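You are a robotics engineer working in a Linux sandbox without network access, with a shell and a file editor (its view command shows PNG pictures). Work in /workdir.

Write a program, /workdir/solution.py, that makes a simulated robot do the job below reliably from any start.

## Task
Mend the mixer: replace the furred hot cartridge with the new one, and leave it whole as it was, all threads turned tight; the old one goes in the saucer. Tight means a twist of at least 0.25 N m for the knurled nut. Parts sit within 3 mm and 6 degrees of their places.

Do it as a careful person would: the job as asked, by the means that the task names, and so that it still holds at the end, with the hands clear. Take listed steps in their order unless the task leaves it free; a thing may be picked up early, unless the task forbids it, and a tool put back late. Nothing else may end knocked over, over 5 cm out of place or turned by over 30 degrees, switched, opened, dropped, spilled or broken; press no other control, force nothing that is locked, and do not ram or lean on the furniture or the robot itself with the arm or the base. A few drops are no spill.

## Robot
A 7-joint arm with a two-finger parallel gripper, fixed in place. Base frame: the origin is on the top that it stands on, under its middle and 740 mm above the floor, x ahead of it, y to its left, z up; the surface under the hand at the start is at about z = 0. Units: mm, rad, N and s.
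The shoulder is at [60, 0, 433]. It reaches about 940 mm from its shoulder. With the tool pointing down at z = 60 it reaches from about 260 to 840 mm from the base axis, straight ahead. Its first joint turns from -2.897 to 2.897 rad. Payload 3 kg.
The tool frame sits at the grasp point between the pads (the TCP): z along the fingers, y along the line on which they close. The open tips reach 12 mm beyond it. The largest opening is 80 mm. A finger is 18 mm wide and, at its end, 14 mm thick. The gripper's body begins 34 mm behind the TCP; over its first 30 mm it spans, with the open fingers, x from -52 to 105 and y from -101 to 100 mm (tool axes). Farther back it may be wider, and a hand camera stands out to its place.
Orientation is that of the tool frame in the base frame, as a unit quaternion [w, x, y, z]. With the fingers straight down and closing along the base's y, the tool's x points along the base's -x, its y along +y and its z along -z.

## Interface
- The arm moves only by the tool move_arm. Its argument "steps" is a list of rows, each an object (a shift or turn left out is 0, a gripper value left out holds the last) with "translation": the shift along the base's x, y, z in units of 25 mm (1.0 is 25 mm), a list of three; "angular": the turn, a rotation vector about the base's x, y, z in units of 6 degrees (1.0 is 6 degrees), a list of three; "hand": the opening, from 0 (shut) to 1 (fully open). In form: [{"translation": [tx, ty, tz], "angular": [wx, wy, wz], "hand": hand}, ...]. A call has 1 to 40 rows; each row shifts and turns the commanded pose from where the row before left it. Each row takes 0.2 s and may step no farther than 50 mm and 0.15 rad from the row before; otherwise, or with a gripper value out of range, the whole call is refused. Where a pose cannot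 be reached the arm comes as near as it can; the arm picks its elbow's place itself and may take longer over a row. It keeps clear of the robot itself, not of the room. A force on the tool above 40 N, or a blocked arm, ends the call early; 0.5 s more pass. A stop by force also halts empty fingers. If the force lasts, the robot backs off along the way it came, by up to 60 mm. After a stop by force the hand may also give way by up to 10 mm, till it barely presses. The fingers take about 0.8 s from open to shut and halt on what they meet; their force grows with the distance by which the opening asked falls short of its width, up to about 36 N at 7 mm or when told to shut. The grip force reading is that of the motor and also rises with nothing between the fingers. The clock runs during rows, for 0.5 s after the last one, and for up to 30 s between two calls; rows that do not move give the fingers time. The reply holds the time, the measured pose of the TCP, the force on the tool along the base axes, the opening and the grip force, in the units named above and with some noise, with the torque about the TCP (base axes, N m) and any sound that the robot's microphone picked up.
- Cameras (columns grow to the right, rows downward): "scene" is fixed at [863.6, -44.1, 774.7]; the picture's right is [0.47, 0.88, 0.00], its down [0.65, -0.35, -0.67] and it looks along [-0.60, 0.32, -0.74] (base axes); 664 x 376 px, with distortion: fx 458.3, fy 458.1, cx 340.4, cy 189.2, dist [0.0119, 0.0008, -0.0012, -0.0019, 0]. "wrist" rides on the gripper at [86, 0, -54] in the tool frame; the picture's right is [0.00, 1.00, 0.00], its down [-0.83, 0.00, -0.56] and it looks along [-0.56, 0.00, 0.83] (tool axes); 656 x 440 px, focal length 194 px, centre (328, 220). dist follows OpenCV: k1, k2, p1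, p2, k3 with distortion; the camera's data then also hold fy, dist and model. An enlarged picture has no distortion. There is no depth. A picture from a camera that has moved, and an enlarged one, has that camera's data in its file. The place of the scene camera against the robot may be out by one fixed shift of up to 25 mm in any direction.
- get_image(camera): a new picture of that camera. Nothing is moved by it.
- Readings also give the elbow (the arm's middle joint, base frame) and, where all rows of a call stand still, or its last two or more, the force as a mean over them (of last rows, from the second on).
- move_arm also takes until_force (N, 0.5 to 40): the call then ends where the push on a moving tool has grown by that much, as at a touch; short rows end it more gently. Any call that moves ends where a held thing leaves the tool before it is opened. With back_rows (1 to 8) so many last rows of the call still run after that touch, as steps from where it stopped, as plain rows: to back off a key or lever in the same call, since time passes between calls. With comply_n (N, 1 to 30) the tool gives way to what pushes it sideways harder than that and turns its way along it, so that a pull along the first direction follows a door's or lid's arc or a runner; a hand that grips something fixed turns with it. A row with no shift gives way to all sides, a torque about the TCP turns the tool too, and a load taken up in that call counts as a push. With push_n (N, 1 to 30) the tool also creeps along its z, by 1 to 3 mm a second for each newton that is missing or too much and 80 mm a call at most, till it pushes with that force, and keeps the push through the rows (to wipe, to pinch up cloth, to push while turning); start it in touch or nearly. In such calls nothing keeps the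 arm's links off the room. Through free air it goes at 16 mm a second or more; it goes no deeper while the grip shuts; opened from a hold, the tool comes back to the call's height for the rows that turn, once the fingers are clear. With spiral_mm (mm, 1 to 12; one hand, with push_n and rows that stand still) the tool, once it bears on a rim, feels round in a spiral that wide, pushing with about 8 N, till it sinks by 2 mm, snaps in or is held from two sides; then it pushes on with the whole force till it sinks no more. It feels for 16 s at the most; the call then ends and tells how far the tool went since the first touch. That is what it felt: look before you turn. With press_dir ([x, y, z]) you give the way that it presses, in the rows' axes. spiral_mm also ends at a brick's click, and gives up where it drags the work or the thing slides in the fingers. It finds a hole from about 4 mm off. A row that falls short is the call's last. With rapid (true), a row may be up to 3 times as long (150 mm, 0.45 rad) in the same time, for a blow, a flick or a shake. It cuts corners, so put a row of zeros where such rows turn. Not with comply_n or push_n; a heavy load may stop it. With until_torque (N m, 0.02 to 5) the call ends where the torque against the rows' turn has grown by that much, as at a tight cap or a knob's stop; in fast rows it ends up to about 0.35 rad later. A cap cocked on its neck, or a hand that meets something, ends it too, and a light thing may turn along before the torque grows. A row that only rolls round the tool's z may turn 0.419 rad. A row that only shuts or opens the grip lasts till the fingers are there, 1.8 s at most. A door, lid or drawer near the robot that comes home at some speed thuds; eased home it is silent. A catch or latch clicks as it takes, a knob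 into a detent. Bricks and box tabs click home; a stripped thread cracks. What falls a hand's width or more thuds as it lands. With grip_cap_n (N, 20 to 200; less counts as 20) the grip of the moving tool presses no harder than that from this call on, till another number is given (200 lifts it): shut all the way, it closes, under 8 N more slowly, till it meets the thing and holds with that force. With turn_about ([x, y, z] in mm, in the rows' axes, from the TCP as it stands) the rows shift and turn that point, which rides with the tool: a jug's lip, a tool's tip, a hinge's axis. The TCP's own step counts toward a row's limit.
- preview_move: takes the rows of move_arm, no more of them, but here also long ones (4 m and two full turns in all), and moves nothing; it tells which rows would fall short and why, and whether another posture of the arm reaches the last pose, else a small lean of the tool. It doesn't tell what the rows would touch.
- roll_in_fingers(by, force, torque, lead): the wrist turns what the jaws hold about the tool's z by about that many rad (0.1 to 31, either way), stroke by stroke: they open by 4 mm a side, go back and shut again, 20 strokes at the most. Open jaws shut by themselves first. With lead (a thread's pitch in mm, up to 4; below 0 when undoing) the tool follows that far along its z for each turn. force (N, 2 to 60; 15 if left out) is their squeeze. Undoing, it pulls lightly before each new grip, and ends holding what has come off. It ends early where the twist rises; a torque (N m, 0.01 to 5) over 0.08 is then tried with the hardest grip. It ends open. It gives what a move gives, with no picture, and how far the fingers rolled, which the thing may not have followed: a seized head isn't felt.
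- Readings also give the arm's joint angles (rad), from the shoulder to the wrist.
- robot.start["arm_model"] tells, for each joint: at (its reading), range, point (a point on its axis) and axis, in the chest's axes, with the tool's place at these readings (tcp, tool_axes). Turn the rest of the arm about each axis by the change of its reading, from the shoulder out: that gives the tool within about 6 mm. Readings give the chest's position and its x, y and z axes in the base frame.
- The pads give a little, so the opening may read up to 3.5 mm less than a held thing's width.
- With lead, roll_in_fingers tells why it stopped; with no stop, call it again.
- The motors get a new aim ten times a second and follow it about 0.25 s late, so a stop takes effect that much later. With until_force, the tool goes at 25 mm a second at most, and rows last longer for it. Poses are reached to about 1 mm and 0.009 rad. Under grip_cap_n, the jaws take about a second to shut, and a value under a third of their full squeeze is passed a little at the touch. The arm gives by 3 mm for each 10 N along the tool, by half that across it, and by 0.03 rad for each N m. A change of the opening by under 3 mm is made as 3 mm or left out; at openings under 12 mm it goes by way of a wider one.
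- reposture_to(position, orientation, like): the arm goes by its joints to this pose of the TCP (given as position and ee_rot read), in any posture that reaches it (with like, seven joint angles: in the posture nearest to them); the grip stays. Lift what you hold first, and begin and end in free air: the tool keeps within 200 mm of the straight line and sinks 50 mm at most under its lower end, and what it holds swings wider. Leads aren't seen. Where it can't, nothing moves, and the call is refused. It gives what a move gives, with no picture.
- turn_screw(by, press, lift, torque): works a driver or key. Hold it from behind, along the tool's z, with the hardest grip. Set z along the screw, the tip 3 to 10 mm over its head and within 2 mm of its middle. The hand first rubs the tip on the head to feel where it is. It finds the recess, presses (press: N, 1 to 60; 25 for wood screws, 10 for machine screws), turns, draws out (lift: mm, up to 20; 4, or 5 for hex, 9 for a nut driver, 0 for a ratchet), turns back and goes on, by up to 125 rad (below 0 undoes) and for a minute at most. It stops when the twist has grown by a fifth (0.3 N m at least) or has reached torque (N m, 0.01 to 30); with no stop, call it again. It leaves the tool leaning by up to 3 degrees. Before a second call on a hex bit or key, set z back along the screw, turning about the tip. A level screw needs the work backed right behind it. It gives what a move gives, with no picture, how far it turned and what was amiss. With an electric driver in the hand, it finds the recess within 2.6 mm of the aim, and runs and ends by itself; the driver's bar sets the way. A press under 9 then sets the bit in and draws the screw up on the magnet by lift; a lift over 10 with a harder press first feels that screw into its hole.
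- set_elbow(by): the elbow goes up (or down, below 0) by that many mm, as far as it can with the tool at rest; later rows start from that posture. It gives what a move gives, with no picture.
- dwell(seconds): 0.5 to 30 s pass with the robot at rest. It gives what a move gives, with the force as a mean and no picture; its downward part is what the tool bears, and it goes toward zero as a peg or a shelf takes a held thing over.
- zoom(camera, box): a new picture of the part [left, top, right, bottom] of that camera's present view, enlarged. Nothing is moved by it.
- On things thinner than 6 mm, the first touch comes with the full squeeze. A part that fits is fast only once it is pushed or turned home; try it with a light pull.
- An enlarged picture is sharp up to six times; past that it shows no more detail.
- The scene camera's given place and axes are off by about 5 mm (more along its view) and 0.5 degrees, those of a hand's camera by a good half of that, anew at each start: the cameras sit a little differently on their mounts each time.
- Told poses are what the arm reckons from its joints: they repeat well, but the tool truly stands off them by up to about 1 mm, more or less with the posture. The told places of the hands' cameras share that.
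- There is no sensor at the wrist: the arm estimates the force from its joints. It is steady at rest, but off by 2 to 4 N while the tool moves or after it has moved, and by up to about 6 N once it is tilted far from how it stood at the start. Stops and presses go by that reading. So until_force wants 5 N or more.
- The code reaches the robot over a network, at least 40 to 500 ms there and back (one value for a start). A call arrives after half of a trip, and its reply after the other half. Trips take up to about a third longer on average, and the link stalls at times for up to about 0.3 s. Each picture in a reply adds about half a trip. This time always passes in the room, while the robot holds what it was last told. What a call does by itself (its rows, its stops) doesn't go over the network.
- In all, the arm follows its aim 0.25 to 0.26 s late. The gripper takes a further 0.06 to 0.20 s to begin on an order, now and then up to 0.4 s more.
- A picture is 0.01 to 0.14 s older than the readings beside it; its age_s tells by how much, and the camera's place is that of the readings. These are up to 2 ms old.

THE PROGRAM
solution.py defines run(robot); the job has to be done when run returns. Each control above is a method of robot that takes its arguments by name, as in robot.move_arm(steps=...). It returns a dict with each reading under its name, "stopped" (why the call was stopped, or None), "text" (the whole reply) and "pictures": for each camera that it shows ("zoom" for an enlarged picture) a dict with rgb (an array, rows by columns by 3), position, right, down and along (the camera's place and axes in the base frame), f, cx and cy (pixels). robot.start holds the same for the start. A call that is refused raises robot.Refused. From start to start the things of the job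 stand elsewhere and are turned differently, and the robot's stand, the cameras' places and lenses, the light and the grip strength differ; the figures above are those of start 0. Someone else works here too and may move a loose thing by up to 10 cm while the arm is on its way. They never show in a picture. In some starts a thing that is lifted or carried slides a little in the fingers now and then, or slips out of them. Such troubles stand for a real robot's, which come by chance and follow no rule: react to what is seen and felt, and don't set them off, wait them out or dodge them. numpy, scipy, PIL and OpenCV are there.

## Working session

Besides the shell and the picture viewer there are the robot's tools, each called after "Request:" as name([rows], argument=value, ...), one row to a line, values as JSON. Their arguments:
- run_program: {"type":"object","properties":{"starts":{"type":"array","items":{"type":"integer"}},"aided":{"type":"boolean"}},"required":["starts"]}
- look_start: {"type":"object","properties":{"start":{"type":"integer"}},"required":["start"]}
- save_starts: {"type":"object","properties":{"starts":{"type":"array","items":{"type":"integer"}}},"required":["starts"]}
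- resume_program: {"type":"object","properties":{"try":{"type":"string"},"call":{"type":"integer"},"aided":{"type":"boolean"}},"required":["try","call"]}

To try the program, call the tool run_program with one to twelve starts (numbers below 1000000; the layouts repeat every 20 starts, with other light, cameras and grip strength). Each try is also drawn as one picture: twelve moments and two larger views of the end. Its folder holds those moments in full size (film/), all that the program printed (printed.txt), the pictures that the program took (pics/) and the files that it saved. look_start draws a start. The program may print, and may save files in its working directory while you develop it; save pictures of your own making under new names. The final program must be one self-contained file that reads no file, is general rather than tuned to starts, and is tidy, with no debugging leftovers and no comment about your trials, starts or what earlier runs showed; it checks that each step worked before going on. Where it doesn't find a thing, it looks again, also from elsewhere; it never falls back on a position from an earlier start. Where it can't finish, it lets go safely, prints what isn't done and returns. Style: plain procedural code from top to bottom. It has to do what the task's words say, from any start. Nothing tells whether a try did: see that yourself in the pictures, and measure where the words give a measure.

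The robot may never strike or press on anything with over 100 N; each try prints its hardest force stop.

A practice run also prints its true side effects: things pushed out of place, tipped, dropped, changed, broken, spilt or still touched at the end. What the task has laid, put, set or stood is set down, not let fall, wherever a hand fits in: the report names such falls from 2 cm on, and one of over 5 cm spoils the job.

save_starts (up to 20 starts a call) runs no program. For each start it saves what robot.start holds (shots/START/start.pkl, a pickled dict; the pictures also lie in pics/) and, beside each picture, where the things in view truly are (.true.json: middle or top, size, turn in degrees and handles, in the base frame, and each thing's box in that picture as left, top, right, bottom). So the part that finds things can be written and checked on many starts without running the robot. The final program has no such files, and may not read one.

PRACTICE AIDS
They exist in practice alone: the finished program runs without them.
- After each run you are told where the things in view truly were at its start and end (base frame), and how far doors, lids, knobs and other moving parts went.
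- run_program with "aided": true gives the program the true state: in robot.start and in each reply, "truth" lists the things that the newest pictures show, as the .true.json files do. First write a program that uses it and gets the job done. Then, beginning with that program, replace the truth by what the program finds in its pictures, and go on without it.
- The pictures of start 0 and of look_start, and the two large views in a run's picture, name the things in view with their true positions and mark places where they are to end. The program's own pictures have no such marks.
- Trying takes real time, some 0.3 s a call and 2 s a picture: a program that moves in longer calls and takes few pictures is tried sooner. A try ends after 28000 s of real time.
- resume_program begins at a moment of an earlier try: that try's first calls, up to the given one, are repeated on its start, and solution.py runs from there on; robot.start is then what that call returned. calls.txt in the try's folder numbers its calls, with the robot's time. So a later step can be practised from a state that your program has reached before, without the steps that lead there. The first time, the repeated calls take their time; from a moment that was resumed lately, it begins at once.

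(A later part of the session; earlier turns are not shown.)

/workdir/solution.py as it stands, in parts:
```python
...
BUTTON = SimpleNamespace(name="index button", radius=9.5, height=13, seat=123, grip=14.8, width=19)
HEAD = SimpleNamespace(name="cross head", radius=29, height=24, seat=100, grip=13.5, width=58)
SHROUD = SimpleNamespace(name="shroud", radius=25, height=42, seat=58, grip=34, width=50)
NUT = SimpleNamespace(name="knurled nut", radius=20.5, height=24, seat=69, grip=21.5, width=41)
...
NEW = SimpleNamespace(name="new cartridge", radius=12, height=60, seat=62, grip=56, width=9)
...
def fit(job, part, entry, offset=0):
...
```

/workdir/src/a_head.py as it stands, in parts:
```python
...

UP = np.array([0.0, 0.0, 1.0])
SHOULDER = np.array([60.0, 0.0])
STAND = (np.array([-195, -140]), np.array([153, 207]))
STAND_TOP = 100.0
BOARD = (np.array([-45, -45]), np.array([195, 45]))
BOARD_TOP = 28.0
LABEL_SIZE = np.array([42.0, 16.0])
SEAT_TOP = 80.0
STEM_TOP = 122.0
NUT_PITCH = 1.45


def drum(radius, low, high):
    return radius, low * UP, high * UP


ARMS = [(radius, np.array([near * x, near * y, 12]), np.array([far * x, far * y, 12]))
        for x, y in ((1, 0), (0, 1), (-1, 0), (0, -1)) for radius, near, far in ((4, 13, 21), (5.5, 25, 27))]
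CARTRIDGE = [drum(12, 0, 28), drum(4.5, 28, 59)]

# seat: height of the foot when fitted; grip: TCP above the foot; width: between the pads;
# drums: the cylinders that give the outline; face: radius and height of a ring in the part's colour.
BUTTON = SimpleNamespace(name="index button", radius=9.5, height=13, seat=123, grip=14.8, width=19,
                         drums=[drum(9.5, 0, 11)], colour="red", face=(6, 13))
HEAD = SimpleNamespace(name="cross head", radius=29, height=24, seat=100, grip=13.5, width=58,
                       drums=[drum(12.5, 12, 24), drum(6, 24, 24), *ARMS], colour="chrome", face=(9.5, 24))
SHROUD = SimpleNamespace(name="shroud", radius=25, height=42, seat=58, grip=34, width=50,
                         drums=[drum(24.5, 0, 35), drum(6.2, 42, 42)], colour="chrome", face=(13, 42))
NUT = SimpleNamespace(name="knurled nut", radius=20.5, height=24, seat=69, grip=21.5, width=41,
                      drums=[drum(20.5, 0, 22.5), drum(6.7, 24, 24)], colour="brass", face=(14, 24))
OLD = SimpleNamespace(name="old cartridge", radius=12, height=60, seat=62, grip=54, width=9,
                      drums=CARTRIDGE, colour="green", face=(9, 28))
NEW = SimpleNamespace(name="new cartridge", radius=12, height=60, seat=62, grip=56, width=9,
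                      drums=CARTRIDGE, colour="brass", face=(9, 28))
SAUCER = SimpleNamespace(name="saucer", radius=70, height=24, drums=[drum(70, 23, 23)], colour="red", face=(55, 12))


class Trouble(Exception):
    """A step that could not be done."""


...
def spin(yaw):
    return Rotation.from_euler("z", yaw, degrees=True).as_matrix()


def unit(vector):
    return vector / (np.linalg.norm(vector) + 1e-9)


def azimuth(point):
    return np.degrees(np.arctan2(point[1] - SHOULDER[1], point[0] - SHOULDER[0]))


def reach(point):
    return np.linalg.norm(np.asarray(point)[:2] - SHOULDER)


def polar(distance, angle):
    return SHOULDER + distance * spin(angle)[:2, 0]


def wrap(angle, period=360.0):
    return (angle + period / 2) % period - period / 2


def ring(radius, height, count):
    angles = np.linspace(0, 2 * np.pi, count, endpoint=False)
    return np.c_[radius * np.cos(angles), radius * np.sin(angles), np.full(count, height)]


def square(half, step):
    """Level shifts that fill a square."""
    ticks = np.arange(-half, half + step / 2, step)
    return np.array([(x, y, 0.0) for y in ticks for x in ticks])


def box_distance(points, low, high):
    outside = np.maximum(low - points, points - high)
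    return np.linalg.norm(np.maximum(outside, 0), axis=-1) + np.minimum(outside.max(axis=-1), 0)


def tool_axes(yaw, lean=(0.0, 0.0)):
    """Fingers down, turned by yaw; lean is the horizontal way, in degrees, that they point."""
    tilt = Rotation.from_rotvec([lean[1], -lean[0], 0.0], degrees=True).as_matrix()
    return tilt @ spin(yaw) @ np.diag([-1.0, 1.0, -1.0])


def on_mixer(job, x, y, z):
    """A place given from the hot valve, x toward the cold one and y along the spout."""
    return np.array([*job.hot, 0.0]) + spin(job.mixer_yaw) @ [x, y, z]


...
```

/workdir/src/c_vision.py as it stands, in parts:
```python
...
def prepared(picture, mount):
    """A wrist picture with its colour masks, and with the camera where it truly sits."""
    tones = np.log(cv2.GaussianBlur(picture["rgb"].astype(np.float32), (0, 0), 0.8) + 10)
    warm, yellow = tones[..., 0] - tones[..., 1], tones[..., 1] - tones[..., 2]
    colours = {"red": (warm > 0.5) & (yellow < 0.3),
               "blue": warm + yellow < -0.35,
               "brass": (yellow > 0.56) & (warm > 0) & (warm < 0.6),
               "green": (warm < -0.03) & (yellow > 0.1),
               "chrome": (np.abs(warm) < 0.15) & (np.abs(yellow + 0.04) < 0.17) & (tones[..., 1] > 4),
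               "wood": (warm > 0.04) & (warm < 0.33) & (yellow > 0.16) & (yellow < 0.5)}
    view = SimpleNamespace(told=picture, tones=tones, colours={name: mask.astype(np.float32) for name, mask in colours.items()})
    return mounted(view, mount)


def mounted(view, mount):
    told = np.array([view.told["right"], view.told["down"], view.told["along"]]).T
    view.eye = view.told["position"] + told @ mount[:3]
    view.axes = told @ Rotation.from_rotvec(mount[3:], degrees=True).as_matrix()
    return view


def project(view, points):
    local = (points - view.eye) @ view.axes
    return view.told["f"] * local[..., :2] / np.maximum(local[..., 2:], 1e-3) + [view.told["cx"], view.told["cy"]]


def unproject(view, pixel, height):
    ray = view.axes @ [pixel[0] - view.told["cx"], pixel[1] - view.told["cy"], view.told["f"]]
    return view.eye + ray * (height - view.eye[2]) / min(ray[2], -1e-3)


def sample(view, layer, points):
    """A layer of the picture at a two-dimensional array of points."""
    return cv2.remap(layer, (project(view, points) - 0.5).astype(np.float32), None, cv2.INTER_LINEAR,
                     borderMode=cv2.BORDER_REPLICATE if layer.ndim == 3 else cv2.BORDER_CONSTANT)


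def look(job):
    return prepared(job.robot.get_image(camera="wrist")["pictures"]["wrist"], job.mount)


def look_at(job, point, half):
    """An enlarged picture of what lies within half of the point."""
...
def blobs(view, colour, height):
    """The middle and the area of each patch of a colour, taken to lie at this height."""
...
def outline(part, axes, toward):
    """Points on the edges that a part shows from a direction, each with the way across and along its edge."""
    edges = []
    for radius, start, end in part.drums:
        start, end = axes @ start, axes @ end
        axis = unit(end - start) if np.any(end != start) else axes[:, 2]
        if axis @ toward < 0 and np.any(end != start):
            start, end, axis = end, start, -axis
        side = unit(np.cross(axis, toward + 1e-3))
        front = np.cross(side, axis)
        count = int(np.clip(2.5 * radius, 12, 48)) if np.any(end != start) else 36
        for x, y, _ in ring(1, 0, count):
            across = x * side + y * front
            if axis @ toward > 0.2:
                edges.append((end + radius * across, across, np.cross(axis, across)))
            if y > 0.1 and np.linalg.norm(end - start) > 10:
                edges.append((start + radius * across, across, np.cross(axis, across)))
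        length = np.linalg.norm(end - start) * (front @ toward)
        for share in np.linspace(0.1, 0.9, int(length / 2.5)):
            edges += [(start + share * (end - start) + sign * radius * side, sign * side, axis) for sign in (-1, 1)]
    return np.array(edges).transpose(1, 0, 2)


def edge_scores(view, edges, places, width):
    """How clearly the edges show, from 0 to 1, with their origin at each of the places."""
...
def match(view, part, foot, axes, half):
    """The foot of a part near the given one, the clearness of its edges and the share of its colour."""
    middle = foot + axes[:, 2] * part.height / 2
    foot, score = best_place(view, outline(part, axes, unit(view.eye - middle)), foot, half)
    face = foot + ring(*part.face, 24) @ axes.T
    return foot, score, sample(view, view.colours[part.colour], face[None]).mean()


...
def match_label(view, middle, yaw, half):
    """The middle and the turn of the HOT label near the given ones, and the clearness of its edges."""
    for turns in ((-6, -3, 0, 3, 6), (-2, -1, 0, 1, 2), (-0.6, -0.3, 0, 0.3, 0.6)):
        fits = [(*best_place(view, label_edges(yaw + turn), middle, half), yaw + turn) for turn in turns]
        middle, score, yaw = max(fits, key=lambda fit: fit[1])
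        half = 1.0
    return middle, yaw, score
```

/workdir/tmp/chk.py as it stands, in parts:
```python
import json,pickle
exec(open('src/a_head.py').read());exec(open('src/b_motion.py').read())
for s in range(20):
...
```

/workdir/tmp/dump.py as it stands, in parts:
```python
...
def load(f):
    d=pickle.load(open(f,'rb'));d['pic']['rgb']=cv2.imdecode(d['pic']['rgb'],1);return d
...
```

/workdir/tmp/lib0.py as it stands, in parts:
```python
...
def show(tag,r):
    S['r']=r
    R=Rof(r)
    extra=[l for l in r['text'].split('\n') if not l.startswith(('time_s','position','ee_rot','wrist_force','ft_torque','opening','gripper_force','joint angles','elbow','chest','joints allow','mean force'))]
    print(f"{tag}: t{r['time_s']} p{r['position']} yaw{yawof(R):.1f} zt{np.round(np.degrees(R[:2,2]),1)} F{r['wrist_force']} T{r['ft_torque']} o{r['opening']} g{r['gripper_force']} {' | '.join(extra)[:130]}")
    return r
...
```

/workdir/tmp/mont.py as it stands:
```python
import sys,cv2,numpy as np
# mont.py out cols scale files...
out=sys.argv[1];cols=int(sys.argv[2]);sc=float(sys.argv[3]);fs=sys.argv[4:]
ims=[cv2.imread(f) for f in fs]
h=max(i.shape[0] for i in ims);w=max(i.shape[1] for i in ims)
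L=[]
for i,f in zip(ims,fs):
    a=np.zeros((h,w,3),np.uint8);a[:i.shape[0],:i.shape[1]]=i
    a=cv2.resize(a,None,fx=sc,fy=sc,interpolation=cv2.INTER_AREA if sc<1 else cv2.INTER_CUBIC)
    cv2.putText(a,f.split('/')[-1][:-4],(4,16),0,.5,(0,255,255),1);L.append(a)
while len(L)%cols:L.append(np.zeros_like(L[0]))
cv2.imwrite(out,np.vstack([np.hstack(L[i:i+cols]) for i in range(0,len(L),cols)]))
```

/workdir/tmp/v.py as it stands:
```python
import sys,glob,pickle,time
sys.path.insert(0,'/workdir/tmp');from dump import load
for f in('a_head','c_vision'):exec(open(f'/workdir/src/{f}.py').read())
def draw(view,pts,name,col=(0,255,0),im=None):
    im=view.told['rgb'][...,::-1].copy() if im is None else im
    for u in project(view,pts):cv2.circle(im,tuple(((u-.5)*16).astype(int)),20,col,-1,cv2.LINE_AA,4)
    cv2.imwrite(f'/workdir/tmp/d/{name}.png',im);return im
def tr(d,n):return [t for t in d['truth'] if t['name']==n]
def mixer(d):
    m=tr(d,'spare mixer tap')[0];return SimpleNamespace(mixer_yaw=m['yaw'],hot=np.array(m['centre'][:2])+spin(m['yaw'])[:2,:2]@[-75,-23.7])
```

View /workdir/tmp/m.png

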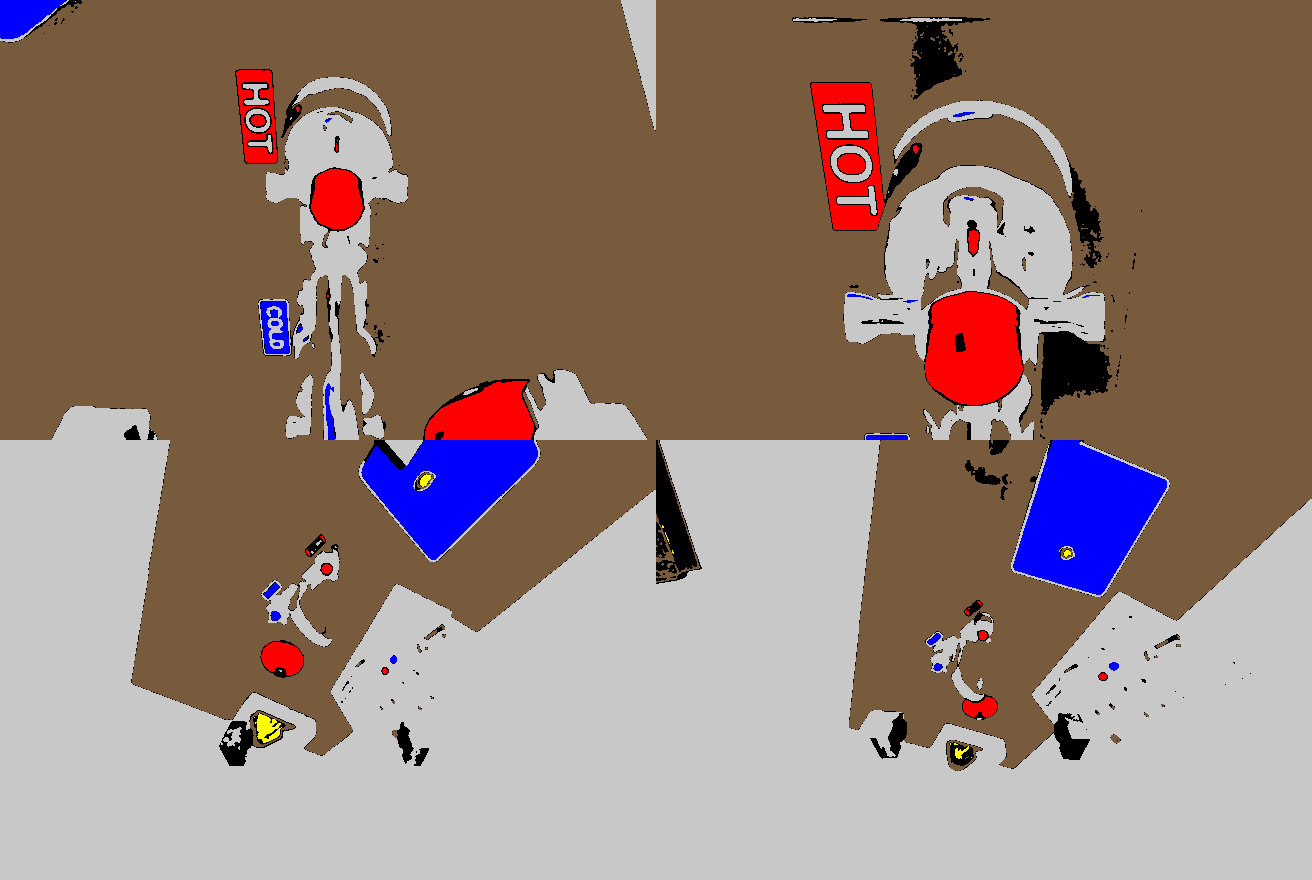

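```bash
cd /workdir && sed -i 's/"red": (warm > 0.5) \& (yellow < 0.3),/"red": (warm > 0.3) \& (warm - yellow > 0.3),/' src/c_vision.py && cat > tmp/t4.py <<'E'
exec(open('/workdir/tmp/v.py').read())
np.set_printoptions(suppress=True,linewidth=150)
M={'019_start0':[-3.5,-.1,1.1,.12,-.03,.08],'019_start8':[1.85,2.95,1.5,-.06,-.12,-.14],'019_start19':[1.88,-2.03,-4.57,.21,-.02,-.08]}
P={'new':(NEW,'new cartridge'),'knu':(NUT,'knurled nut'),'shr':(SHROUD,'chrome shroud'),'cro':(HEAD,'cross head'),'ind':(BUTTON,'hot index button')}
print(tr(load('runs/019_start0/d001_mix.pkl'),'spare mixer tap'))
for k,(part,name) in P.items():
  S=[]
  for run,mt in M.items():
    for f in sorted(glob.glob(f'runs/{run}/d*_hover_{k}.pkl')+glob.glob(f'runs/{run}/d*_far_{k}.pkl')):
        d=load(f);t=[t for t in tr(d,name) if 0<=t['foot_top_z'][0]<10]
        if not t:continue
        t=t[0];v=prepared(d['pic'],np.array(mt));foot=np.array([*t['centre'][:2],t['foot_top_z'][0]]);A=spin(t['yaw'])
        t0=time.time();g,s,c=match(v,part,foot+[3,-4,0],A,10)
        print(k,d['tag'][:3],np.round(g-foot,1)[:2],round(s,2),round(c,2),end=' | ')
        if 'hover' in f:S.append((v,g,A));draw(v,g+outline(part,A,unit(v.eye-g-UP*part.height/2))[0],k+run[-2:])
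  print(round(time.time()-t0,2))
E
python tmp/t4.py; python tmp/mont.py tmp/m.png 3 .75 tmp/d/{new,knu,shr,cro,ind}19.png tmp/d/newt8.png
```

```text
[{'name': 'spare mixer tap', 'centre': [376.0, 273.0, 124.0], 'size': [240.0, 158.0, 248.0], 'yaw': -30.0, 'tilt': 0, 'foot_top_z': [0.0, 248.0]}]
new far [1.3 2. ] 0.72 0.87 | new hov [0.1 1.7] 0.44 0.64 | new far [-0.   0.6] 0.69 0.79 | new hov [0.5 0.9] 0.67 0.79 | new far [-0.8 -0.6] 0.69 0.93 | new hov [-0.9 -0.3] 0.6 0.86 | 0.05
knu far [2.  1.6] 0.73 1.0 | knu hov [2.  1.3] 0.66 1.0 | knu far [0.7 0.1] 0.74 1.0 | knu hov [0.9 0.2] 0.64 1.0 | knu far [-0.6 -0.9] 0.76 1.0 | knu hov [ 0.4 -0.4] 0.7 1.0 | 0.06
shr far [2.2 0.4] 0.6 1.0 | shr hov [1.2 0.2] 0.5 1.0 | shr far [ 1.4 -0.8] 0.67 1.0 | shr hov [ 1. -0.] 0.51 1.0 | shr far [ 0.8 -0.6] 0.67 1.0 | shr hov [ 0.7 -0.6] 0.47 1.0 | 0.06
cro far [0.4 0.6] 0.41 1.0 | cro hov [ 1.5 -0. ] 0.38 1.0 | cro far [-1.2 -0.7] 0.43 1.0 | cro hov [ 0.9 -1. ] 0.44 1.0 | 0.07
ind far [2.4 1.6] 0.73 1.0 | ind hov [2.3 1.3] 0.64 1.0 | ind far [ 0.1 -0.5] 0.77 1.0 | ind hov [ 0.3 -0.4] 0.66 1.0 | 0.03
```

View /workdir/tmp/m.png

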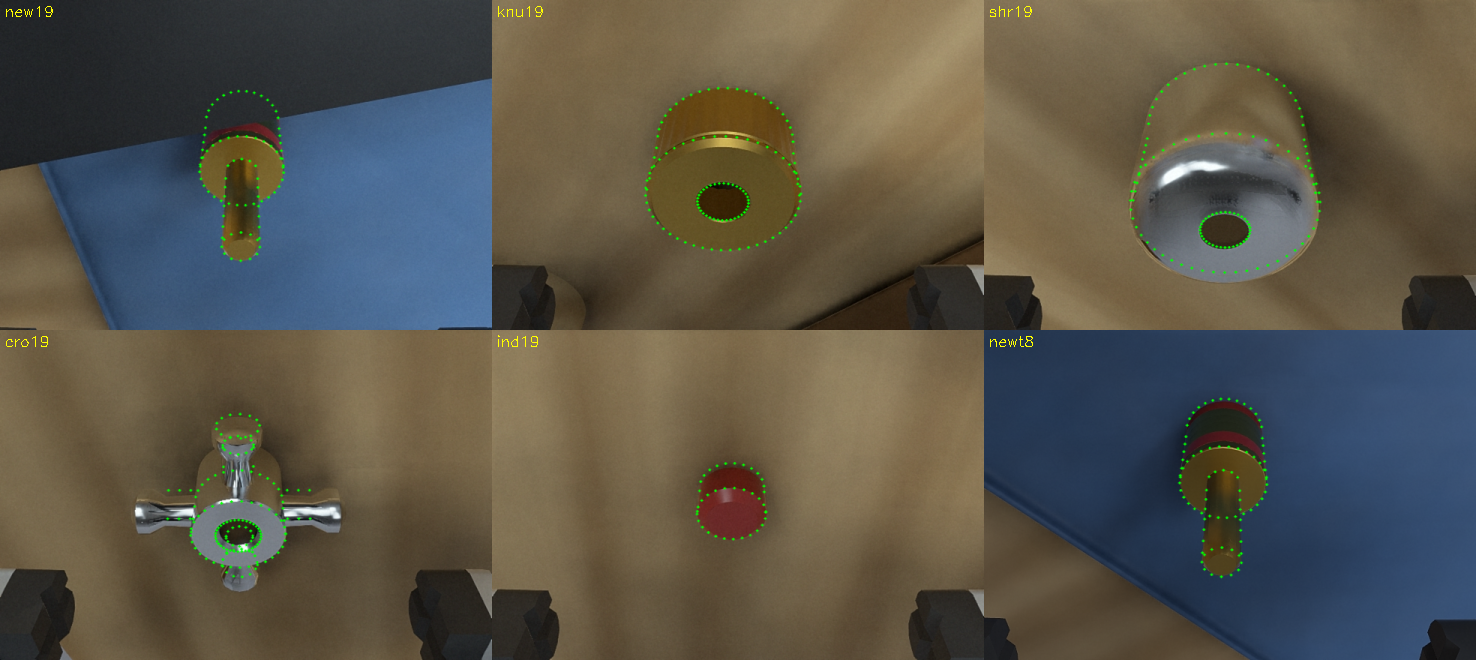

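```bash
cd /workdir && sed -i 's/for share in np.linspace(0.1, 0.9, int(length \/ 2.5)):/for share in np.linspace(0.1, 0.9, int(length \/ 2)):/' src/c_vision.py && cat > tmp/t5.py <<'E'
exec(open('/workdir/tmp/v.py').read())
from scipy.optimize import minimize
np.set_printoptions(suppress=True,linewidth=150)
M={'019_start0':[-3.5,-.1,1.1,.12,-.03,.08],'019_start8':[1.85,2.95,1.5,-.06,-.12,-.14],'019_start19':[1.88,-2.03,-4.57,.21,-.02,-.08]}
def arms(z,r1,r2,a,b):return [(radius, np.array([near * x, near * y, z]), np.array([far * x, far * y, z])) for x, y in ((1, 0), (0, 1), (-1, 0), (0, -1)) for radius, near, far in ((r1, 13, 19.5), (r2, a, b))]
T={'cro':(HEAD,'cross head',[12.5,6,15,4,5.5,23,27.5],lambda x:[drum(x[0],15,24),drum(x[1],24,24),*arms(*x[2:])]),
'shr':(SHROUD,'chrome shroud',[24.5,38,6.2],lambda x:[drum(x[0],0,x[1]),drum(x[2],42,42)]),
'knu':(NUT,'knurled nut',[20.5,22.5,6.7],lambda x:[drum(x[0],0,x[1]),drum(x[2],24,24)]),
'ind':(BUTTON,'hot index button',[9.5,11],lambda x:[drum(x[0],0,x[1])]),
'new':(NEW,'new cartridge',[12,28,4.5,59],lambda x:[drum(x[0],0,x[1]),drum(x[2],x[1],x[3])])}
for k,(part,name,x,mk) in T.items():
  S=[];x=np.array(x,float)
  for run,mt in M.items():
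    for f in sorted(glob.glob(f'runs/{run}/d*_hover_{k}.pkl')+glob.glob(f'runs/{run}/d*_far_{k}.pkl')):
        d=load(f);t=[t for t in tr(d,name) if 0<=t['foot_top_z'][0]<10]
        if t:t=t[0];S.append([prepared(d['pic'],np.array(mt)),np.array([*t['centre'][:2],t['foot_top_z'][0]]),spin(t['yaw'])])
  def sc(x,half=.5):
    part.drums=mk(x);o=[]
    for s in S:
        g,q,c=match(s[0],part,s[1],s[2],half);o.append(q)
        if half>1:s[1]=g
    return np.mean(o)
  sc(x,4)
  for st in(.8,.4,.2):
    for i in range(len(x)):
        c=[x+np.eye(len(x))[i]*st*j for j in(-2,-1,0,1,2)];x=c[int(np.argmax([sc(y) for y in c]))]
    s=sc(x,2)
  print(k,np.round(x,1),round(s,2))
  v,g,A=S[-1];draw(v,g+outline(part,A,unit(v.eye-g-UP*part.height/2))[0],k+'19')
  if k=='cro':
    for v,g,A in S:print([round(match(v,part,g,spin(a)@A,2)[1],2) for a in(-45,-20,-10,-5,-2,0,2,5,10,20)])
E
python tmp/t5.py; python tmp/mont.py tmp/m.png 2 .8 tmp/d/{shr,cro}19.png
```

```text
cro [12.1  6.2 14.8  4.   6.3 24.4 27.1] 0.49
[np.float32(0.24), np.float32(0.34), np.float32(0.37), np.float32(0.4), np.float32(0.43), np.float32(0.44), np.float32(0.41), np.float32(0.39), np.float32(0.36), np.float32(0.36)]
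[np.float32(0.27), np.float32(0.31), np.float32(0.39), np.float32(0.39), np.float32(0.45), np.float32(0.52), np.float32(0.45), np.float32(0.4), np.float32(0.41), np.float32(0.31)]
[np.float32(0.25), np.float32(0.38), np.float32(0.36), np.float32(0.41), np.float32(0.44), np.float32(0.45), np.float32(0.45), np.float32(0.42), np.float32(0.37), np.float32(0.37)]
[np.float32(0.29), np.float32(0.35), np.float32(0.43), np.float32(0.46), np.float32(0.47), np.float32(0.56), np.float32(0.5), np.float32(0.43), np.float32(0.44), np.float32(0.33)]
shr [24.5 37.8  6. ] 0.6
knu [20.5 22.1  6.9] 0.72
ind [ 9.5 10. ] 0.72
new [12.  26.6  4.3 58. ] 0.66
```

View /workdir/tmp/m.png

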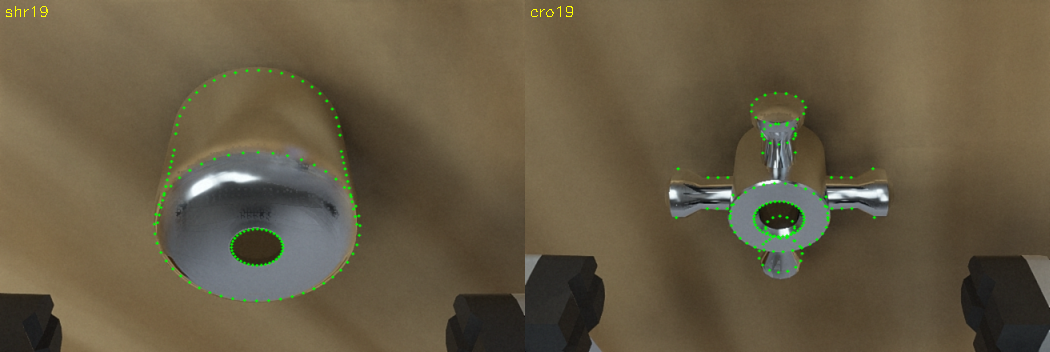

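```bash
cd /workdir && python - <<'E'
p='src/a_head.py';s=open(p).read()
a=s.index('UP = np.array');b=s.index('class Trouble')
s=s[:a]+'''UP = np.array([0.0, 0.0, 1.0])
SHOULDER = np.array([60.0, 0.0])
STAND = (np.array([-195, -140]), np.array([153, 207]))
STAND_TOP = 100
MAP_CELL = 5
MAP_HALF = 1000

# The mixer, measured from the foot of its hot valve: x toward the cold valve, y along the spout.
BOARD = (np.array([-45, -55]), np.array([195, 55]))
BOARD_TOP = 35
LABEL_SIZE = (49.3, 18.0)
MARKS = (("red", (0, -41, 35)), ("red", (0, 0, 134)), ("blue", (150, -41, 35)), ("blue", (150, 0, 134)))
SOCKET_TOP = 80
STEM_TOP = 122
NUT_PITCH = 1.45

TRAY_FLOOR = 4
SAUCER_FLOOR = 5


def ring(radius, height, count=24):
    angles = np.linspace(0, 2 * np.pi, count, endpoint=False)
    return np.c_[radius * np.cos(angles), radius * np.sin(angles), np.full(count, height)]


def drum(radius, low, high):
    return radius, low * UP, high * UP


ARMS = [(radius, start, end) for radius, near, far in ((4, 13, 20), (6, 23, 27.5))
        for start, end in zip(ring(near, 14.8, 4), ring(far, 14.8, 4))]
ARM_BACKS = np.vstack([ring(distance, 18, 4) for distance in (17, 20, 23, 26)])
CARTRIDGE = [drum(12, 0, 27), drum(4.4, 27, 58.5)]

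# seat: height of the foot when fitted; grip: TCP above the foot; width: between the pads;
# drums: the cylinders that give the outline; face: points that have the part's colour.
BUTTON = SimpleNamespace(name="index button", radius=9.5, height=13, seat=123, grip=14.8, width=19,
                         drums=[drum(9.5, 0, 10.3)], colour="red", face=ring(6, 13))
HEAD = SimpleNamespace(name="cross head", radius=29, height=24, seat=100, grip=13.5, width=58,
                       drums=[drum(12.2, 15, 24), drum(6.2, 24, 24), *ARMS], colour="pale",
                       face=np.vstack([ring(9.5, 24, 12), ARM_BACKS]))
SHROUD = SimpleNamespace(name="shroud", radius=25, height=42, seat=58, grip=34, width=50,
                         drums=[drum(24.6, 0, 37.8), drum(6, 42, 42)], colour="pale", face=ring(13, 42))
NUT = SimpleNamespace(name="knurled nut", radius=20.5, height=24, seat=69, grip=21.5, width=41,
                      drums=[drum(20.5, 0, 22.2), drum(6.9, 24, 24)], colour="brass", face=ring(14, 24))
OLD = SimpleNamespace(name="old cartridge", radius=12, height=60, seat=62, grip=54, width=9,
                      drums=CARTRIDGE, colour="green", face=ring(9, 27))
NEW = SimpleNamespace(name="new cartridge", radius=12, height=60, seat=62, grip=56, width=9,
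                      drums=CARTRIDGE, colour="brass", face=ring(9, 27))
SAUCER = SimpleNamespace(name="saucer", radius=70, height=24,
                         drums=[drum(70, 23, 23)], colour="red", face=ring(55, 12))


'''+s[b:]
s=s.replace('''def ring(radius, height, count):
    angles = np.linspace(0, 2 * np.pi, count, endpoint=False)
    return np.c_[radius * np.cos(angles), radius * np.sin(angles), np.full(count, height)]


''','')
s=s[:s.index('def on_mixer')]+'''def on_mixer(job, point):
    return np.array([*job.hot, 0.0]) + spin(job.mixer_yaw) @ point


def from_mixer(job, points):
    return (points[..., :2] - job.hot) @ spin(job.mixer_yaw)[:2, :2]


def placed(part, foot, axes):
    """Where a loose part is: the middle of its foot and its axes."""
    return SimpleNamespace(part=part, foot=np.asarray(foot, float), axes=axes)


def middle_of(place):
    return place.foot + place.axes[:, 2] * place.part.height / 2


def yaw_of(axes):
    return np.degrees(np.arctan2(-axes[0, 1], axes[1, 1]))
'''
open(p,'w').write(s)
p='src/c_vision.py';s=open(p).read()
s=s.replace('"chrome":','"pale":')
s=s.replace('''    face = foot + ring(*part.face, 24) @ axes.T
    return foot, score, sample(view, view.colours[part.colour], face[None]).mean()''','''    return foot, score, sample(view, view.colours[part.colour], foot + part.face[None] @ axes.T).mean()''')
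open(p,'w').write(s)
E
cat > src/b_motion.py <<'E'


# ---------------------------------------------------------------- moving

def note_reply(job, reply):
    job.reply = reply
    job.tcp = np.array(reply["position"], float)
    job.axes = Rotation.from_quat(np.roll(reply["ee_rot"], -1)).as_matrix()
    job.sounds += [line for line in reply["text"].splitlines() if line.startswith("heard")]
    return reply


def aim_here(job):
    """Take the measured pose as the commanded one, as the robot does after a stop."""
    job.aim, job.aim_axes = job.tcp, job.axes
    facing = azimuth(job.tcp) - np.degrees(job.reply["joint angles"][6])
    job.yaw = facing + wrap(yaw_of(job.axes) - facing)


def unfolded(position):
    """The nearest place outward to which the arm can fold with the fingers down."""
    least = 88 + np.sqrt(max(215 ** 2 - (position[2] - 226) ** 2, 0))
    return np.array([*polar(max(reach(position), least), azimuth(position)), position[2]])


def follow(job, poses, opening=None, rest=0, **limits):
    """Run the tool through (position, axes) poses; returns why it stopped early, or None."""
    rows = []
    for position, axes in poses:
        position = unfolded(position)
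        turn = Rotation.from_matrix(axes @ job.aim_axes.T).as_rotvec(degrees=True)
        rows.append({"translation": ((position - job.aim) / 25).tolist(), "angular": (turn / 6).tolist()})
        job.aim, job.aim_axes = position, axes
    rows += [{} for _ in range(rest)]
    if opening is not None:
        rows[0]["hand"] = min(opening, 80) / 80
    for first in range(0, len(rows), 40):
        stopped = note_reply(job, job.robot.move_arm(steps=rows[first:first + 40], **limits))["stopped"]
        if not stopped and "out of reach" in job.reply["text"] and np.linalg.norm(job.tcp - job.aim) > 4:
            stopped = "out of reach"
        if stopped:
            break
    if stopped or "push_n" in limits:
        aim_here(job)
    elif np.linalg.norm(job.tcp - job.aim) < 2 and abs(job.reply["wrist_force"][2]) < 4:
        job.aim = job.aim + 0.3 * (job.tcp - job.aim)
    return stopped


def move(job, position, yaw=None, lean=(0.0, 0.0), step=25.0, **options):
    """Straight move."""
    job.yaw = job.yaw if yaw is None else yaw
    shift = np.asarray(position, float) - job.aim
    turn = Rotation.from_matrix(tool_axes(job.yaw, lean) @ job.aim_axes.T).as_rotvec()
    count = int(max(np.linalg.norm(shift) / step, np.linalg.norm(turn) / 0.14)) + 1
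    poses = [(job.aim + shift * share, Rotation.from_rotvec(turn * share).as_matrix() @ job.aim_axes)
             for share in np.arange(1, count + 1) / count]
    return follow(job, poses, **options)


def set_opening(job, opening):
    note_reply(job, job.robot.move_arm(steps=[{"hand": min(opening, 80) / 80}]))


def holds(job, part):
    return part.width - 3.5 < job.reply["opening"] < part.width + 1.5


# ---------------------------------------------------------------- keeping clear

def patch(xs, ys, z):
    return [(x, y, z) for x in xs for y in ys]


def body_points(position, axes, opening, part=None):
    """Points on the underside of the hand, of what it holds and of the wrist."""
    sides = np.array([-1, 1])
    hand = patch((-9, 9), np.outer(sides, opening / 2 + np.array([0, 14])).ravel(), 12)
    hand += patch((-11, 11), sides * (opening / 2 + 27), -14)
    hand += patch((-30, 0, 30), np.linspace(-101, 101, 11), -34)
    hand += patch((50, 70, 88, 105), (-18, 0, 18), -44)
    hand += patch((-52,), (-17, 0, 17), -46)
    hand += list(ring(45, -103, 12))
    if part:
        hand += list(ring(part.radius, part.grip, 8))
    wrist = np.array(patch((-135, -105, -75, -45), (-52, -22, 8, 38, 68, 98, 128), -50)) @ spin(azimuth(position)).T
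    return position + np.vstack([np.array(hand) @ axes.T, wrist - 207 * axes[:, 2]])


def map_value(grid, flat):
    cells = np.clip(np.rint((flat + MAP_HALF) / MAP_CELL).astype(int), 0, len(grid) - 1)
    return grid[cells[..., 1], cells[..., 0]]


def solids(job, points, skip):
    """For the stand, the room, the mixer and each loose thing: how far the points are beside it, and its top."""
    flat = points[..., :2]
    found = [(box_distance(flat, *STAND), STAND_TOP), (np.linalg.norm(flat - [-165, 160], axis=-1) - 30, 300)]
    if job.room is not None:
        local = from_mixer(job, points)
        found += [(map_value(job.room, flat), 270),
                  (box_distance(local, *BOARD), BOARD_TOP),
                  (box_distance(local, np.array([0, 0]), np.array([150, 0])) - 27, 60),
                  (np.linalg.norm(local, axis=-1) - 29, job.stack_top),
                  (np.linalg.norm(local - [150, 0], axis=-1) - 29, 136),
                  (box_distance(local, np.array([75, 0]), np.array([75, 92])) - 11, 248)]
    for place in job.places.values():
        if place.part is not skip:
            part, middle = place.part, middle_of(place)
            radius = part.radius if place.axes[2, 2] > 0.9 else np.hypot(part.radius, part.height / 2)
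            found.append((np.linalg.norm(flat - middle[:2], axis=-1) - radius, middle[2] + max(part.height / 2, min(radius, middle[2]))))
    return found


def clearance(job, points, skip=None):
    return np.min([np.maximum(beside, points[..., 2] - top) for beside, top in solids(job, points, skip)], axis=0)


def lift_needed(job, points, skip):
    """How far the points must rise to pass over all that is in their way."""
    return max(np.max(np.where(beside < 10, top + 16 - points[..., 2], 0)) for beside, top in solids(job, points, skip))


def best_yaw(job, position, opening, wanted, step=5, lean=(0.0, 0.0), skip=None):
    """The yaw near the wanted one that keeps the hand clear at this place, and its clearance."""
    yaws = wanted + np.arange(-360, 360, step)
    yaws = yaws[np.abs(yaws - azimuth(position)) < 108]
    bodies = np.array([body_points(position, tool_axes(yaw, lean), opening) for yaw in yaws])
    gaps = clearance(job, bodies, skip).min(axis=1)
    best = np.argmax(np.minimum(gaps, 15) - 0.03 * np.abs(yaws - wanted))
    return yaws[best], gaps[best]


def travel(job, position, yaw, opening=None, part=None):
    """Up, round the shoulder on the lowest clear track, and down; returns why it stopped, or None."""
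    if part is None and max(abs(job.reply["joint angles"][2]), abs(job.reply["joint angles"][4])) > 1.1:
        unwind(job)
    start, position = job.aim, np.asarray(position, float)
    swing, stretch = wrap(azimuth(position) - azimuth(start)), reach(position) - reach(start)
    length = np.hypot(np.radians(swing) * max(reach(start), reach(position)), stretch)
    options = []
    for bulge in (0, -0.3 * length, 0.3 * length):
        for begin, end in ((0, 1), (0, 0.5), (0.5, 1)):
            count = max((length + 3 * abs(bulge)) / 30, abs(yaw - job.yaw) / 7 / (end - begin))
            shares = np.linspace(0, 1, int(count) + 2)
            reaches = np.minimum(reach(start) + shares * stretch + bulge * np.sin(np.pi * shares), 780)
            yaws = np.interp(shares, (begin, end), (job.yaw, yaw))
            track = [(np.array([*polar(distance, azimuth(start) + share * swing), 0.0]), tool_axes(turn))
                     for share, distance, turn in zip(shares, reaches, yaws)]
            swept = [body_points(unfolded(place + 160 * UP) - 160 * UP if 0 < index < len(track) - 1 else place, axes,
                                 max(job.reply["opening"], opening or 0), part) for index, (place, axes) in enumerate(track)]
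            cruise = max(start[2], position[2], lift_needed(job, np.array(swept), part))
            options.append((cruise + 2 * len(track), cruise, track))
    _, cruise, track = min(options, key=lambda option: option[0])
    rise = np.linspace(start[2], cruise, int((cruise - start[2]) / 30) + 2)
    fall = np.linspace(cruise, position[2], int((cruise - position[2]) / 25) + 2)
    poses = [(track[0][0] + z * UP, track[0][1]) for z in [*rise[1:], cruise]]
    poses += [(place + cruise * UP, axes) for place, axes in track[1:]]
    poses += [(track[-1][0] + z * UP, track[-1][1]) for z in fall]
    job.yaw = yaw
    return follow(job, poses, opening)


def unwind(job):
    """High in free air, bring the elbow back over the line from the shoulder to the hand."""
    move(job, [*job.aim[:2], max(job.aim[2], 300)])
    facing = azimuth(job.aim)
    move(job, [*polar(430, facing), 440])
    posture = [np.radians(facing), -0.2, 0.0, 2.3, 0.0, 1.0, np.radians(facing - job.yaw)]
    try:
        note_reply(job, job.robot.reposture_to(position=job.reply["position"], orientation=job.reply["ee_rot"], like=posture))
        aim_here(job)
    except job.robot.Refused:
        print("The elbow stays where it is.")
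E
cat >> src/c_vision.py <<'E'


def best_match(view, part, feet, attitudes, half):
    """The clearest of the given guesses as a place, or None where the part does not show."""
    fits = [(*match(view, part, foot, axes, half), axes) for foot, axes in zip(feet, attitudes)]
    foot, score, share, axes = max(fits, key=lambda fit: fit[1] + 0.4 * fit[2])
    return placed(part, foot, axes) if score > 0.33 and share > 0.45 else None
E
cat > src/d_survey.py <<'E'


# ---------------------------------------------------------------- finding things

def overview(job, facing, part=None):
    """A picture of the bench from high up, without the hand."""
    facing = np.clip(facing, -100, 105)
    travel(job, [*polar(370, facing), 480], facing, None if part else 80, part)
    view = look(job)
    for mask in view.colours.values():
        mask[272:] = 0
    return view


def spot_mixer(view):
    """The hot valve's place and the mixer's turn by its red and blue marks, or None."""
    yaws = np.arange(-180, 180, 2)
    turns = np.array([spin(yaw) for yaw in yaws])
    best = (2.2, None)
    for _, anchor in MARKS[2:]:
        for place, area in blobs(view, "blue", anchor[2]):
            origins = place - turns @ anchor
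            scores = sum(sample(view, view.colours[colour], origins[:, None] + (mark + ring(5, 0, 8)) @ turns.transpose(0, 2, 1)).mean(axis=1)
                         for colour, mark in MARKS)
            scores = np.convolve(np.r_[scores[-1], scores, scores[0]], (0.1, 0.8, 0.1), "valid")
            if area < 2500 and scores.max() > best[0]:
                best = (scores.max(), (origins[np.argmax(scores), :2], yaws[np.argmax(scores)]))
    return best[1]


def track_mixer(job, half=6):
    """Bring the mixer's place up to date by its HOT label; False if that is not where it was."""
    middle = on_mixer(job, job.label)
    view = look_at(job, middle, 35 + half)
    middle, yaw, score = match_label(view, middle, job.mixer_yaw, half)
    if score < 0.45 or sample(view, view.colours["red"], middle + ring(7.5, 0)[None]).mean() < 0.3:
        return False
    job.mixer_yaw, job.hot = yaw, (middle - spin(yaw) @ job.label)[:2]
    return True


def find_mixer(job, first, part=None):
    for turn in (0, 35, -35, 70, -70, -110):
        found = spot_mixer(overview(job, first + turn, part))
        if found:
            job.hot, job.mixer_yaw = found[0], azimuth(found[0]) + wrap(found[1] - azimuth(found[0]))
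            travel(job, [*job.hot, 380], np.clip(job.mixer_yaw, azimuth(job.hot) - 108, azimuth(job.hot) + 108), part=part)
            if track_mixer(job, 16):
                return
    raise Trouble("the mixer is not to be seen")


def map_bench(job, views):
    """Two maps: how far each place is from the end of bare wood, and from tall things."""
    ticks = np.arange(-MAP_HALF, MAP_HALF + 1, MAP_CELL, dtype=float)
    grid = np.dstack([*np.meshgrid(ticks, ticks), np.zeros((len(ticks), len(ticks)))])

    def seen(layer):
        return np.any([sample(view, layer(view), grid) > 0.5 for view in views], axis=0)

    def bright(view):
        return view.colours["pale"] * (view.tones[..., 1] > np.median(view.tones[..., 1][view.colours["wood"] > 0]))

    def distances(free):
        return MAP_CELL * cv2.distanceTransform(free.astype(np.uint8), cv2.DIST_L2, 5)
    wood = cv2.morphologyEx(seen(lambda view: view.colours["wood"]).astype(np.uint8), cv2.MORPH_CLOSE, np.ones((3, 3)))
    low = seen(lambda view: view.colours["wood"] + view.colours["blue"] + view.colours["red"])
    tall = seen(bright) & ~low & (box_distance(from_mixer(job, grid), *BOARD) > 40) & (box_distance(grid[..., :2], *STAND) > 40)
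    tall = cv2.morphologyEx(tall.astype(np.uint8), cv2.MORPH_OPEN, np.ones((6, 6)))
    job.bench, job.room = distances(wood), distances(tall == 0) - 10


def spot_saucer(view):
    patches = [(area, place) for place, area in blobs(view, "red", 12) if 4000 < area < 25000]
    if not patches:
        return None
    foot = max(patches, key=lambda found: found[0])[1] * [1, 1, 0]
    return best_match(view, SAUCER, [foot], [np.eye(3)], 40)


def spot_cartridge(view):
    """The new cartridge: a small patch of brass with the tray or bare wood all round it."""
    best = (0.6, None)
    for place, area in blobs(view, "brass", 30):
        around = place * [1, 1, 0] + ring(50, TRAY_FLOOR)[None]
        score = sample(view, view.colours["blue"] + 0.7 * view.colours["wood"], around).mean()
        if 120 < area < 2000 and reach(place) < 750 and score > best[0]:
            best = (score, placed(NEW, [*place[:2], TRAY_FLOOR], spin(azimuth(place))))
    return best[1]


def survey(job):
    """Find the mixer, the saucer and the new cartridge, and map the bench."""
    find_mixer(job, azimuth(job.tcp))
    views = []
    for turn in (-40, 0, 40, 80, -80):
        if len(views) < 3 or len(job.places) < 2:
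            views.append(overview(job, azimuth(job.hot) + turn))
            for place in (spot_saucer(views[-1]), spot_cartridge(views[-1])):
                if place:
                    job.places.setdefault(place.part.name, place)
    for part in (SAUCER, NEW):
        if part.name not in job.places:
            raise Trouble(f"the {part.name} is not to be seen")
    map_bench(job, views)


def roll_range(job):
    """How far the hand can turn either way over the hot valve, short of the spout and of its last joint's end."""
    return max(-35, azimuth(job.hot) - 112 - job.mixer_yaw), 42


def calibrate(job):
    """Find how the camera truly sits, from the red button and the HOT label seen at several turns and heights."""
    low, high = roll_range(job)
    shots = []
    for height, roll in ((245, 130), (245, 65), (245, 0), (165, 0), (165, high), (165, low)):
        if shots and height < shots[-1][0]:
            go_over_valve(job, height)
        travel(job, [*job.hot, height], job.mixer_yaw + roll) if height > 200 else move(job, job.aim, job.mixer_yaw + roll)
        shots.append((height, look_at(job, np.array([*job.hot, 130]), 22), look_at(job, on_mixer(job, job.label), 42)))
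        if len(shots) in (3, 6):
            fit_mount(job, shots)


def fit_mount(job, shots):
    button, label = np.array([*job.hot, BUTTON.seat]), on_mixer(job, job.label)
    for half in (12, 8):
        sights = {BUTTON.seat + 10: [], BOARD_TOP: []}
        yaws = []
        for _, near, far in shots:
            place = best_match(mounted(near, job.mount), BUTTON, [button], [np.eye(3)], half)
            if place:
                sights[BUTTON.seat + 10].append((near, project(near, place.foot + 10 * UP)))
            middle, yaw, score = match_label(mounted(far, job.mount), label, job.mixer_yaw, half)
            if score > 0.5:
                sights[BOARD_TOP].append((far, project(far, middle)))
                yaws.append(yaw)
        if min(len(seen) for seen in sights.values()) < 2:
            raise Trouble("the hot valve is not to be seen clearly")

        def spots(mount):
            return [np.array([unproject(mounted(view, mount), pixel, height) for view, pixel in seen]) for height, seen in sights.items()]

        def misfit(mount):
            return np.r_[np.concatenate([(found - found.mean(axis=0)).ravel() for found in spots(mount)]) / 0.2, mount[:3] / 2.5, mount[3:] / 0.25]
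        job.mount = least_squares(misfit, job.mount, loss="soft_l1").x
        button, label = (np.median(found, axis=0) for found in spots(job.mount))
        button[2] = BUTTON.seat
        job.hot, job.mixer_yaw = button[:2], np.median(yaws)
    job.label = np.array([*from_mixer(job, label), BOARD_TOP])


def floor_at(job, point):
    """The height of what a loose part would rest on here."""
    if box_distance(from_mixer(job, point), *BOARD) < 0:
        return BOARD_TOP
    if np.linalg.norm(point[:2] - job.places[SAUCER.name].foot[:2]) < 60:
        return SAUCER_FLOOR
    return 0 if map_value(job.bench, point[:2]) > 0 else TRAY_FLOOR


def turned_match(view, part, foot, half):
    """An upright part near this foot; the cross head with its turn."""
    if part is not HEAD:
        return best_match(view, part, [foot], [spin(azimuth(foot))], half)
    yaws = azimuth(foot) + np.arange(-45, 45, 10)
    place = best_match(view, part, [foot] * len(yaws), [spin(yaw) for yaw in yaws], half)
    if place:
        yaws = yaw_of(place.axes) + np.arange(-8, 9, 2)
        place = best_match(view, part, [place.foot] * len(yaws), [spin(yaw) for yaw in yaws], 2)
    return place


def search(job, part, near):
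    """Look all round a place for a part that has been moved or has fallen."""
    job.places.pop(part.name, None)
    for shift in ((0, 0), (-40, 130), (-40, -130), (150, 0), (-130, 0), (0, 300), (0, -300), (300, 0)):
        spot = near[:2] + spin(azimuth(near))[:2, :2] @ shift
        spot = polar(np.clip(reach(spot), 320, 740), np.clip(azimuth(spot), -100, 112))
        travel(job, [*spot, 300], azimuth(spot), 80)
        view = look_at(job, np.array([*spot, 0.0]), 170)
        patches = [place for place, area in blobs(view, part.colour, part.height * 0.7) if 40 < area < 5000]
        for middle in sorted(patches, key=lambda place: np.linalg.norm(place[:2] - near[:2]))[:12]:
            foot = np.array([*middle[:2], floor_at(job, middle)])
            place = turned_match(view, part, foot, 16)
            if place and clearance(job, place.foot + (part.height + 1) * UP) > 0:
                job.places[part.name] = place
                return
    raise Trouble(f"the {part.name} is lost")
E
cat > src/e_steps.py <<'E'


# ---------------------------------------------------------------- handling the parts

def go_over_valve(job, height, opening=None, part=None, roll=0):
    """Bring the tool over the hot valve as it stands now; False if the part left the fingers on the way."""
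    for _ in range(4):
        stopped = travel(job, [*job.hot, height], job.mixer_yaw + roll, opening, part)
        if part and not holds(job, part):
            return False
        if not track_mixer(job):
            find_mixer(job, azimuth(job.hot), part)
        elif not stopped and np.linalg.norm(job.hot - job.aim[:2]) < 5:
            move(job, [*job.hot, height], job.mixer_yaw + roll)
            return not part or holds(job, part)
    raise Trouble("the way to the hot valve is blocked")


def held_depth(job, part):
    """How far the held part's foot is below the TCP: it may have slid in the fingers."""
    axes = job.axes @ np.diag([-1.0, 1.0, -1.0])
    view = look_at(job, job.tcp - (part.grip - part.height / 2) * axes[:, 2], 45)
    depths = part.grip + np.arange(-4, 16, 0.25)
    edges = outline(part, axes, unit(view.eye - job.tcp + (part.grip - part.height / 2) * axes[:, 2]))
    scores = np.max([edge_scores(view, edges, job.tcp - np.outer(depths, axes[:, 2]) + shift @ axes.T, 0.4)
                     for shift in square(0.8, 0.4)], axis=0)
    return depths[np.argmax(scores)] if scores.max() > 0.25 else part.grip


def is_on_valve(job, part):
    """Whether the part is on the hot valve, seen from above it with the fingers open."""
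    go_over_valve(job, 170, 80)
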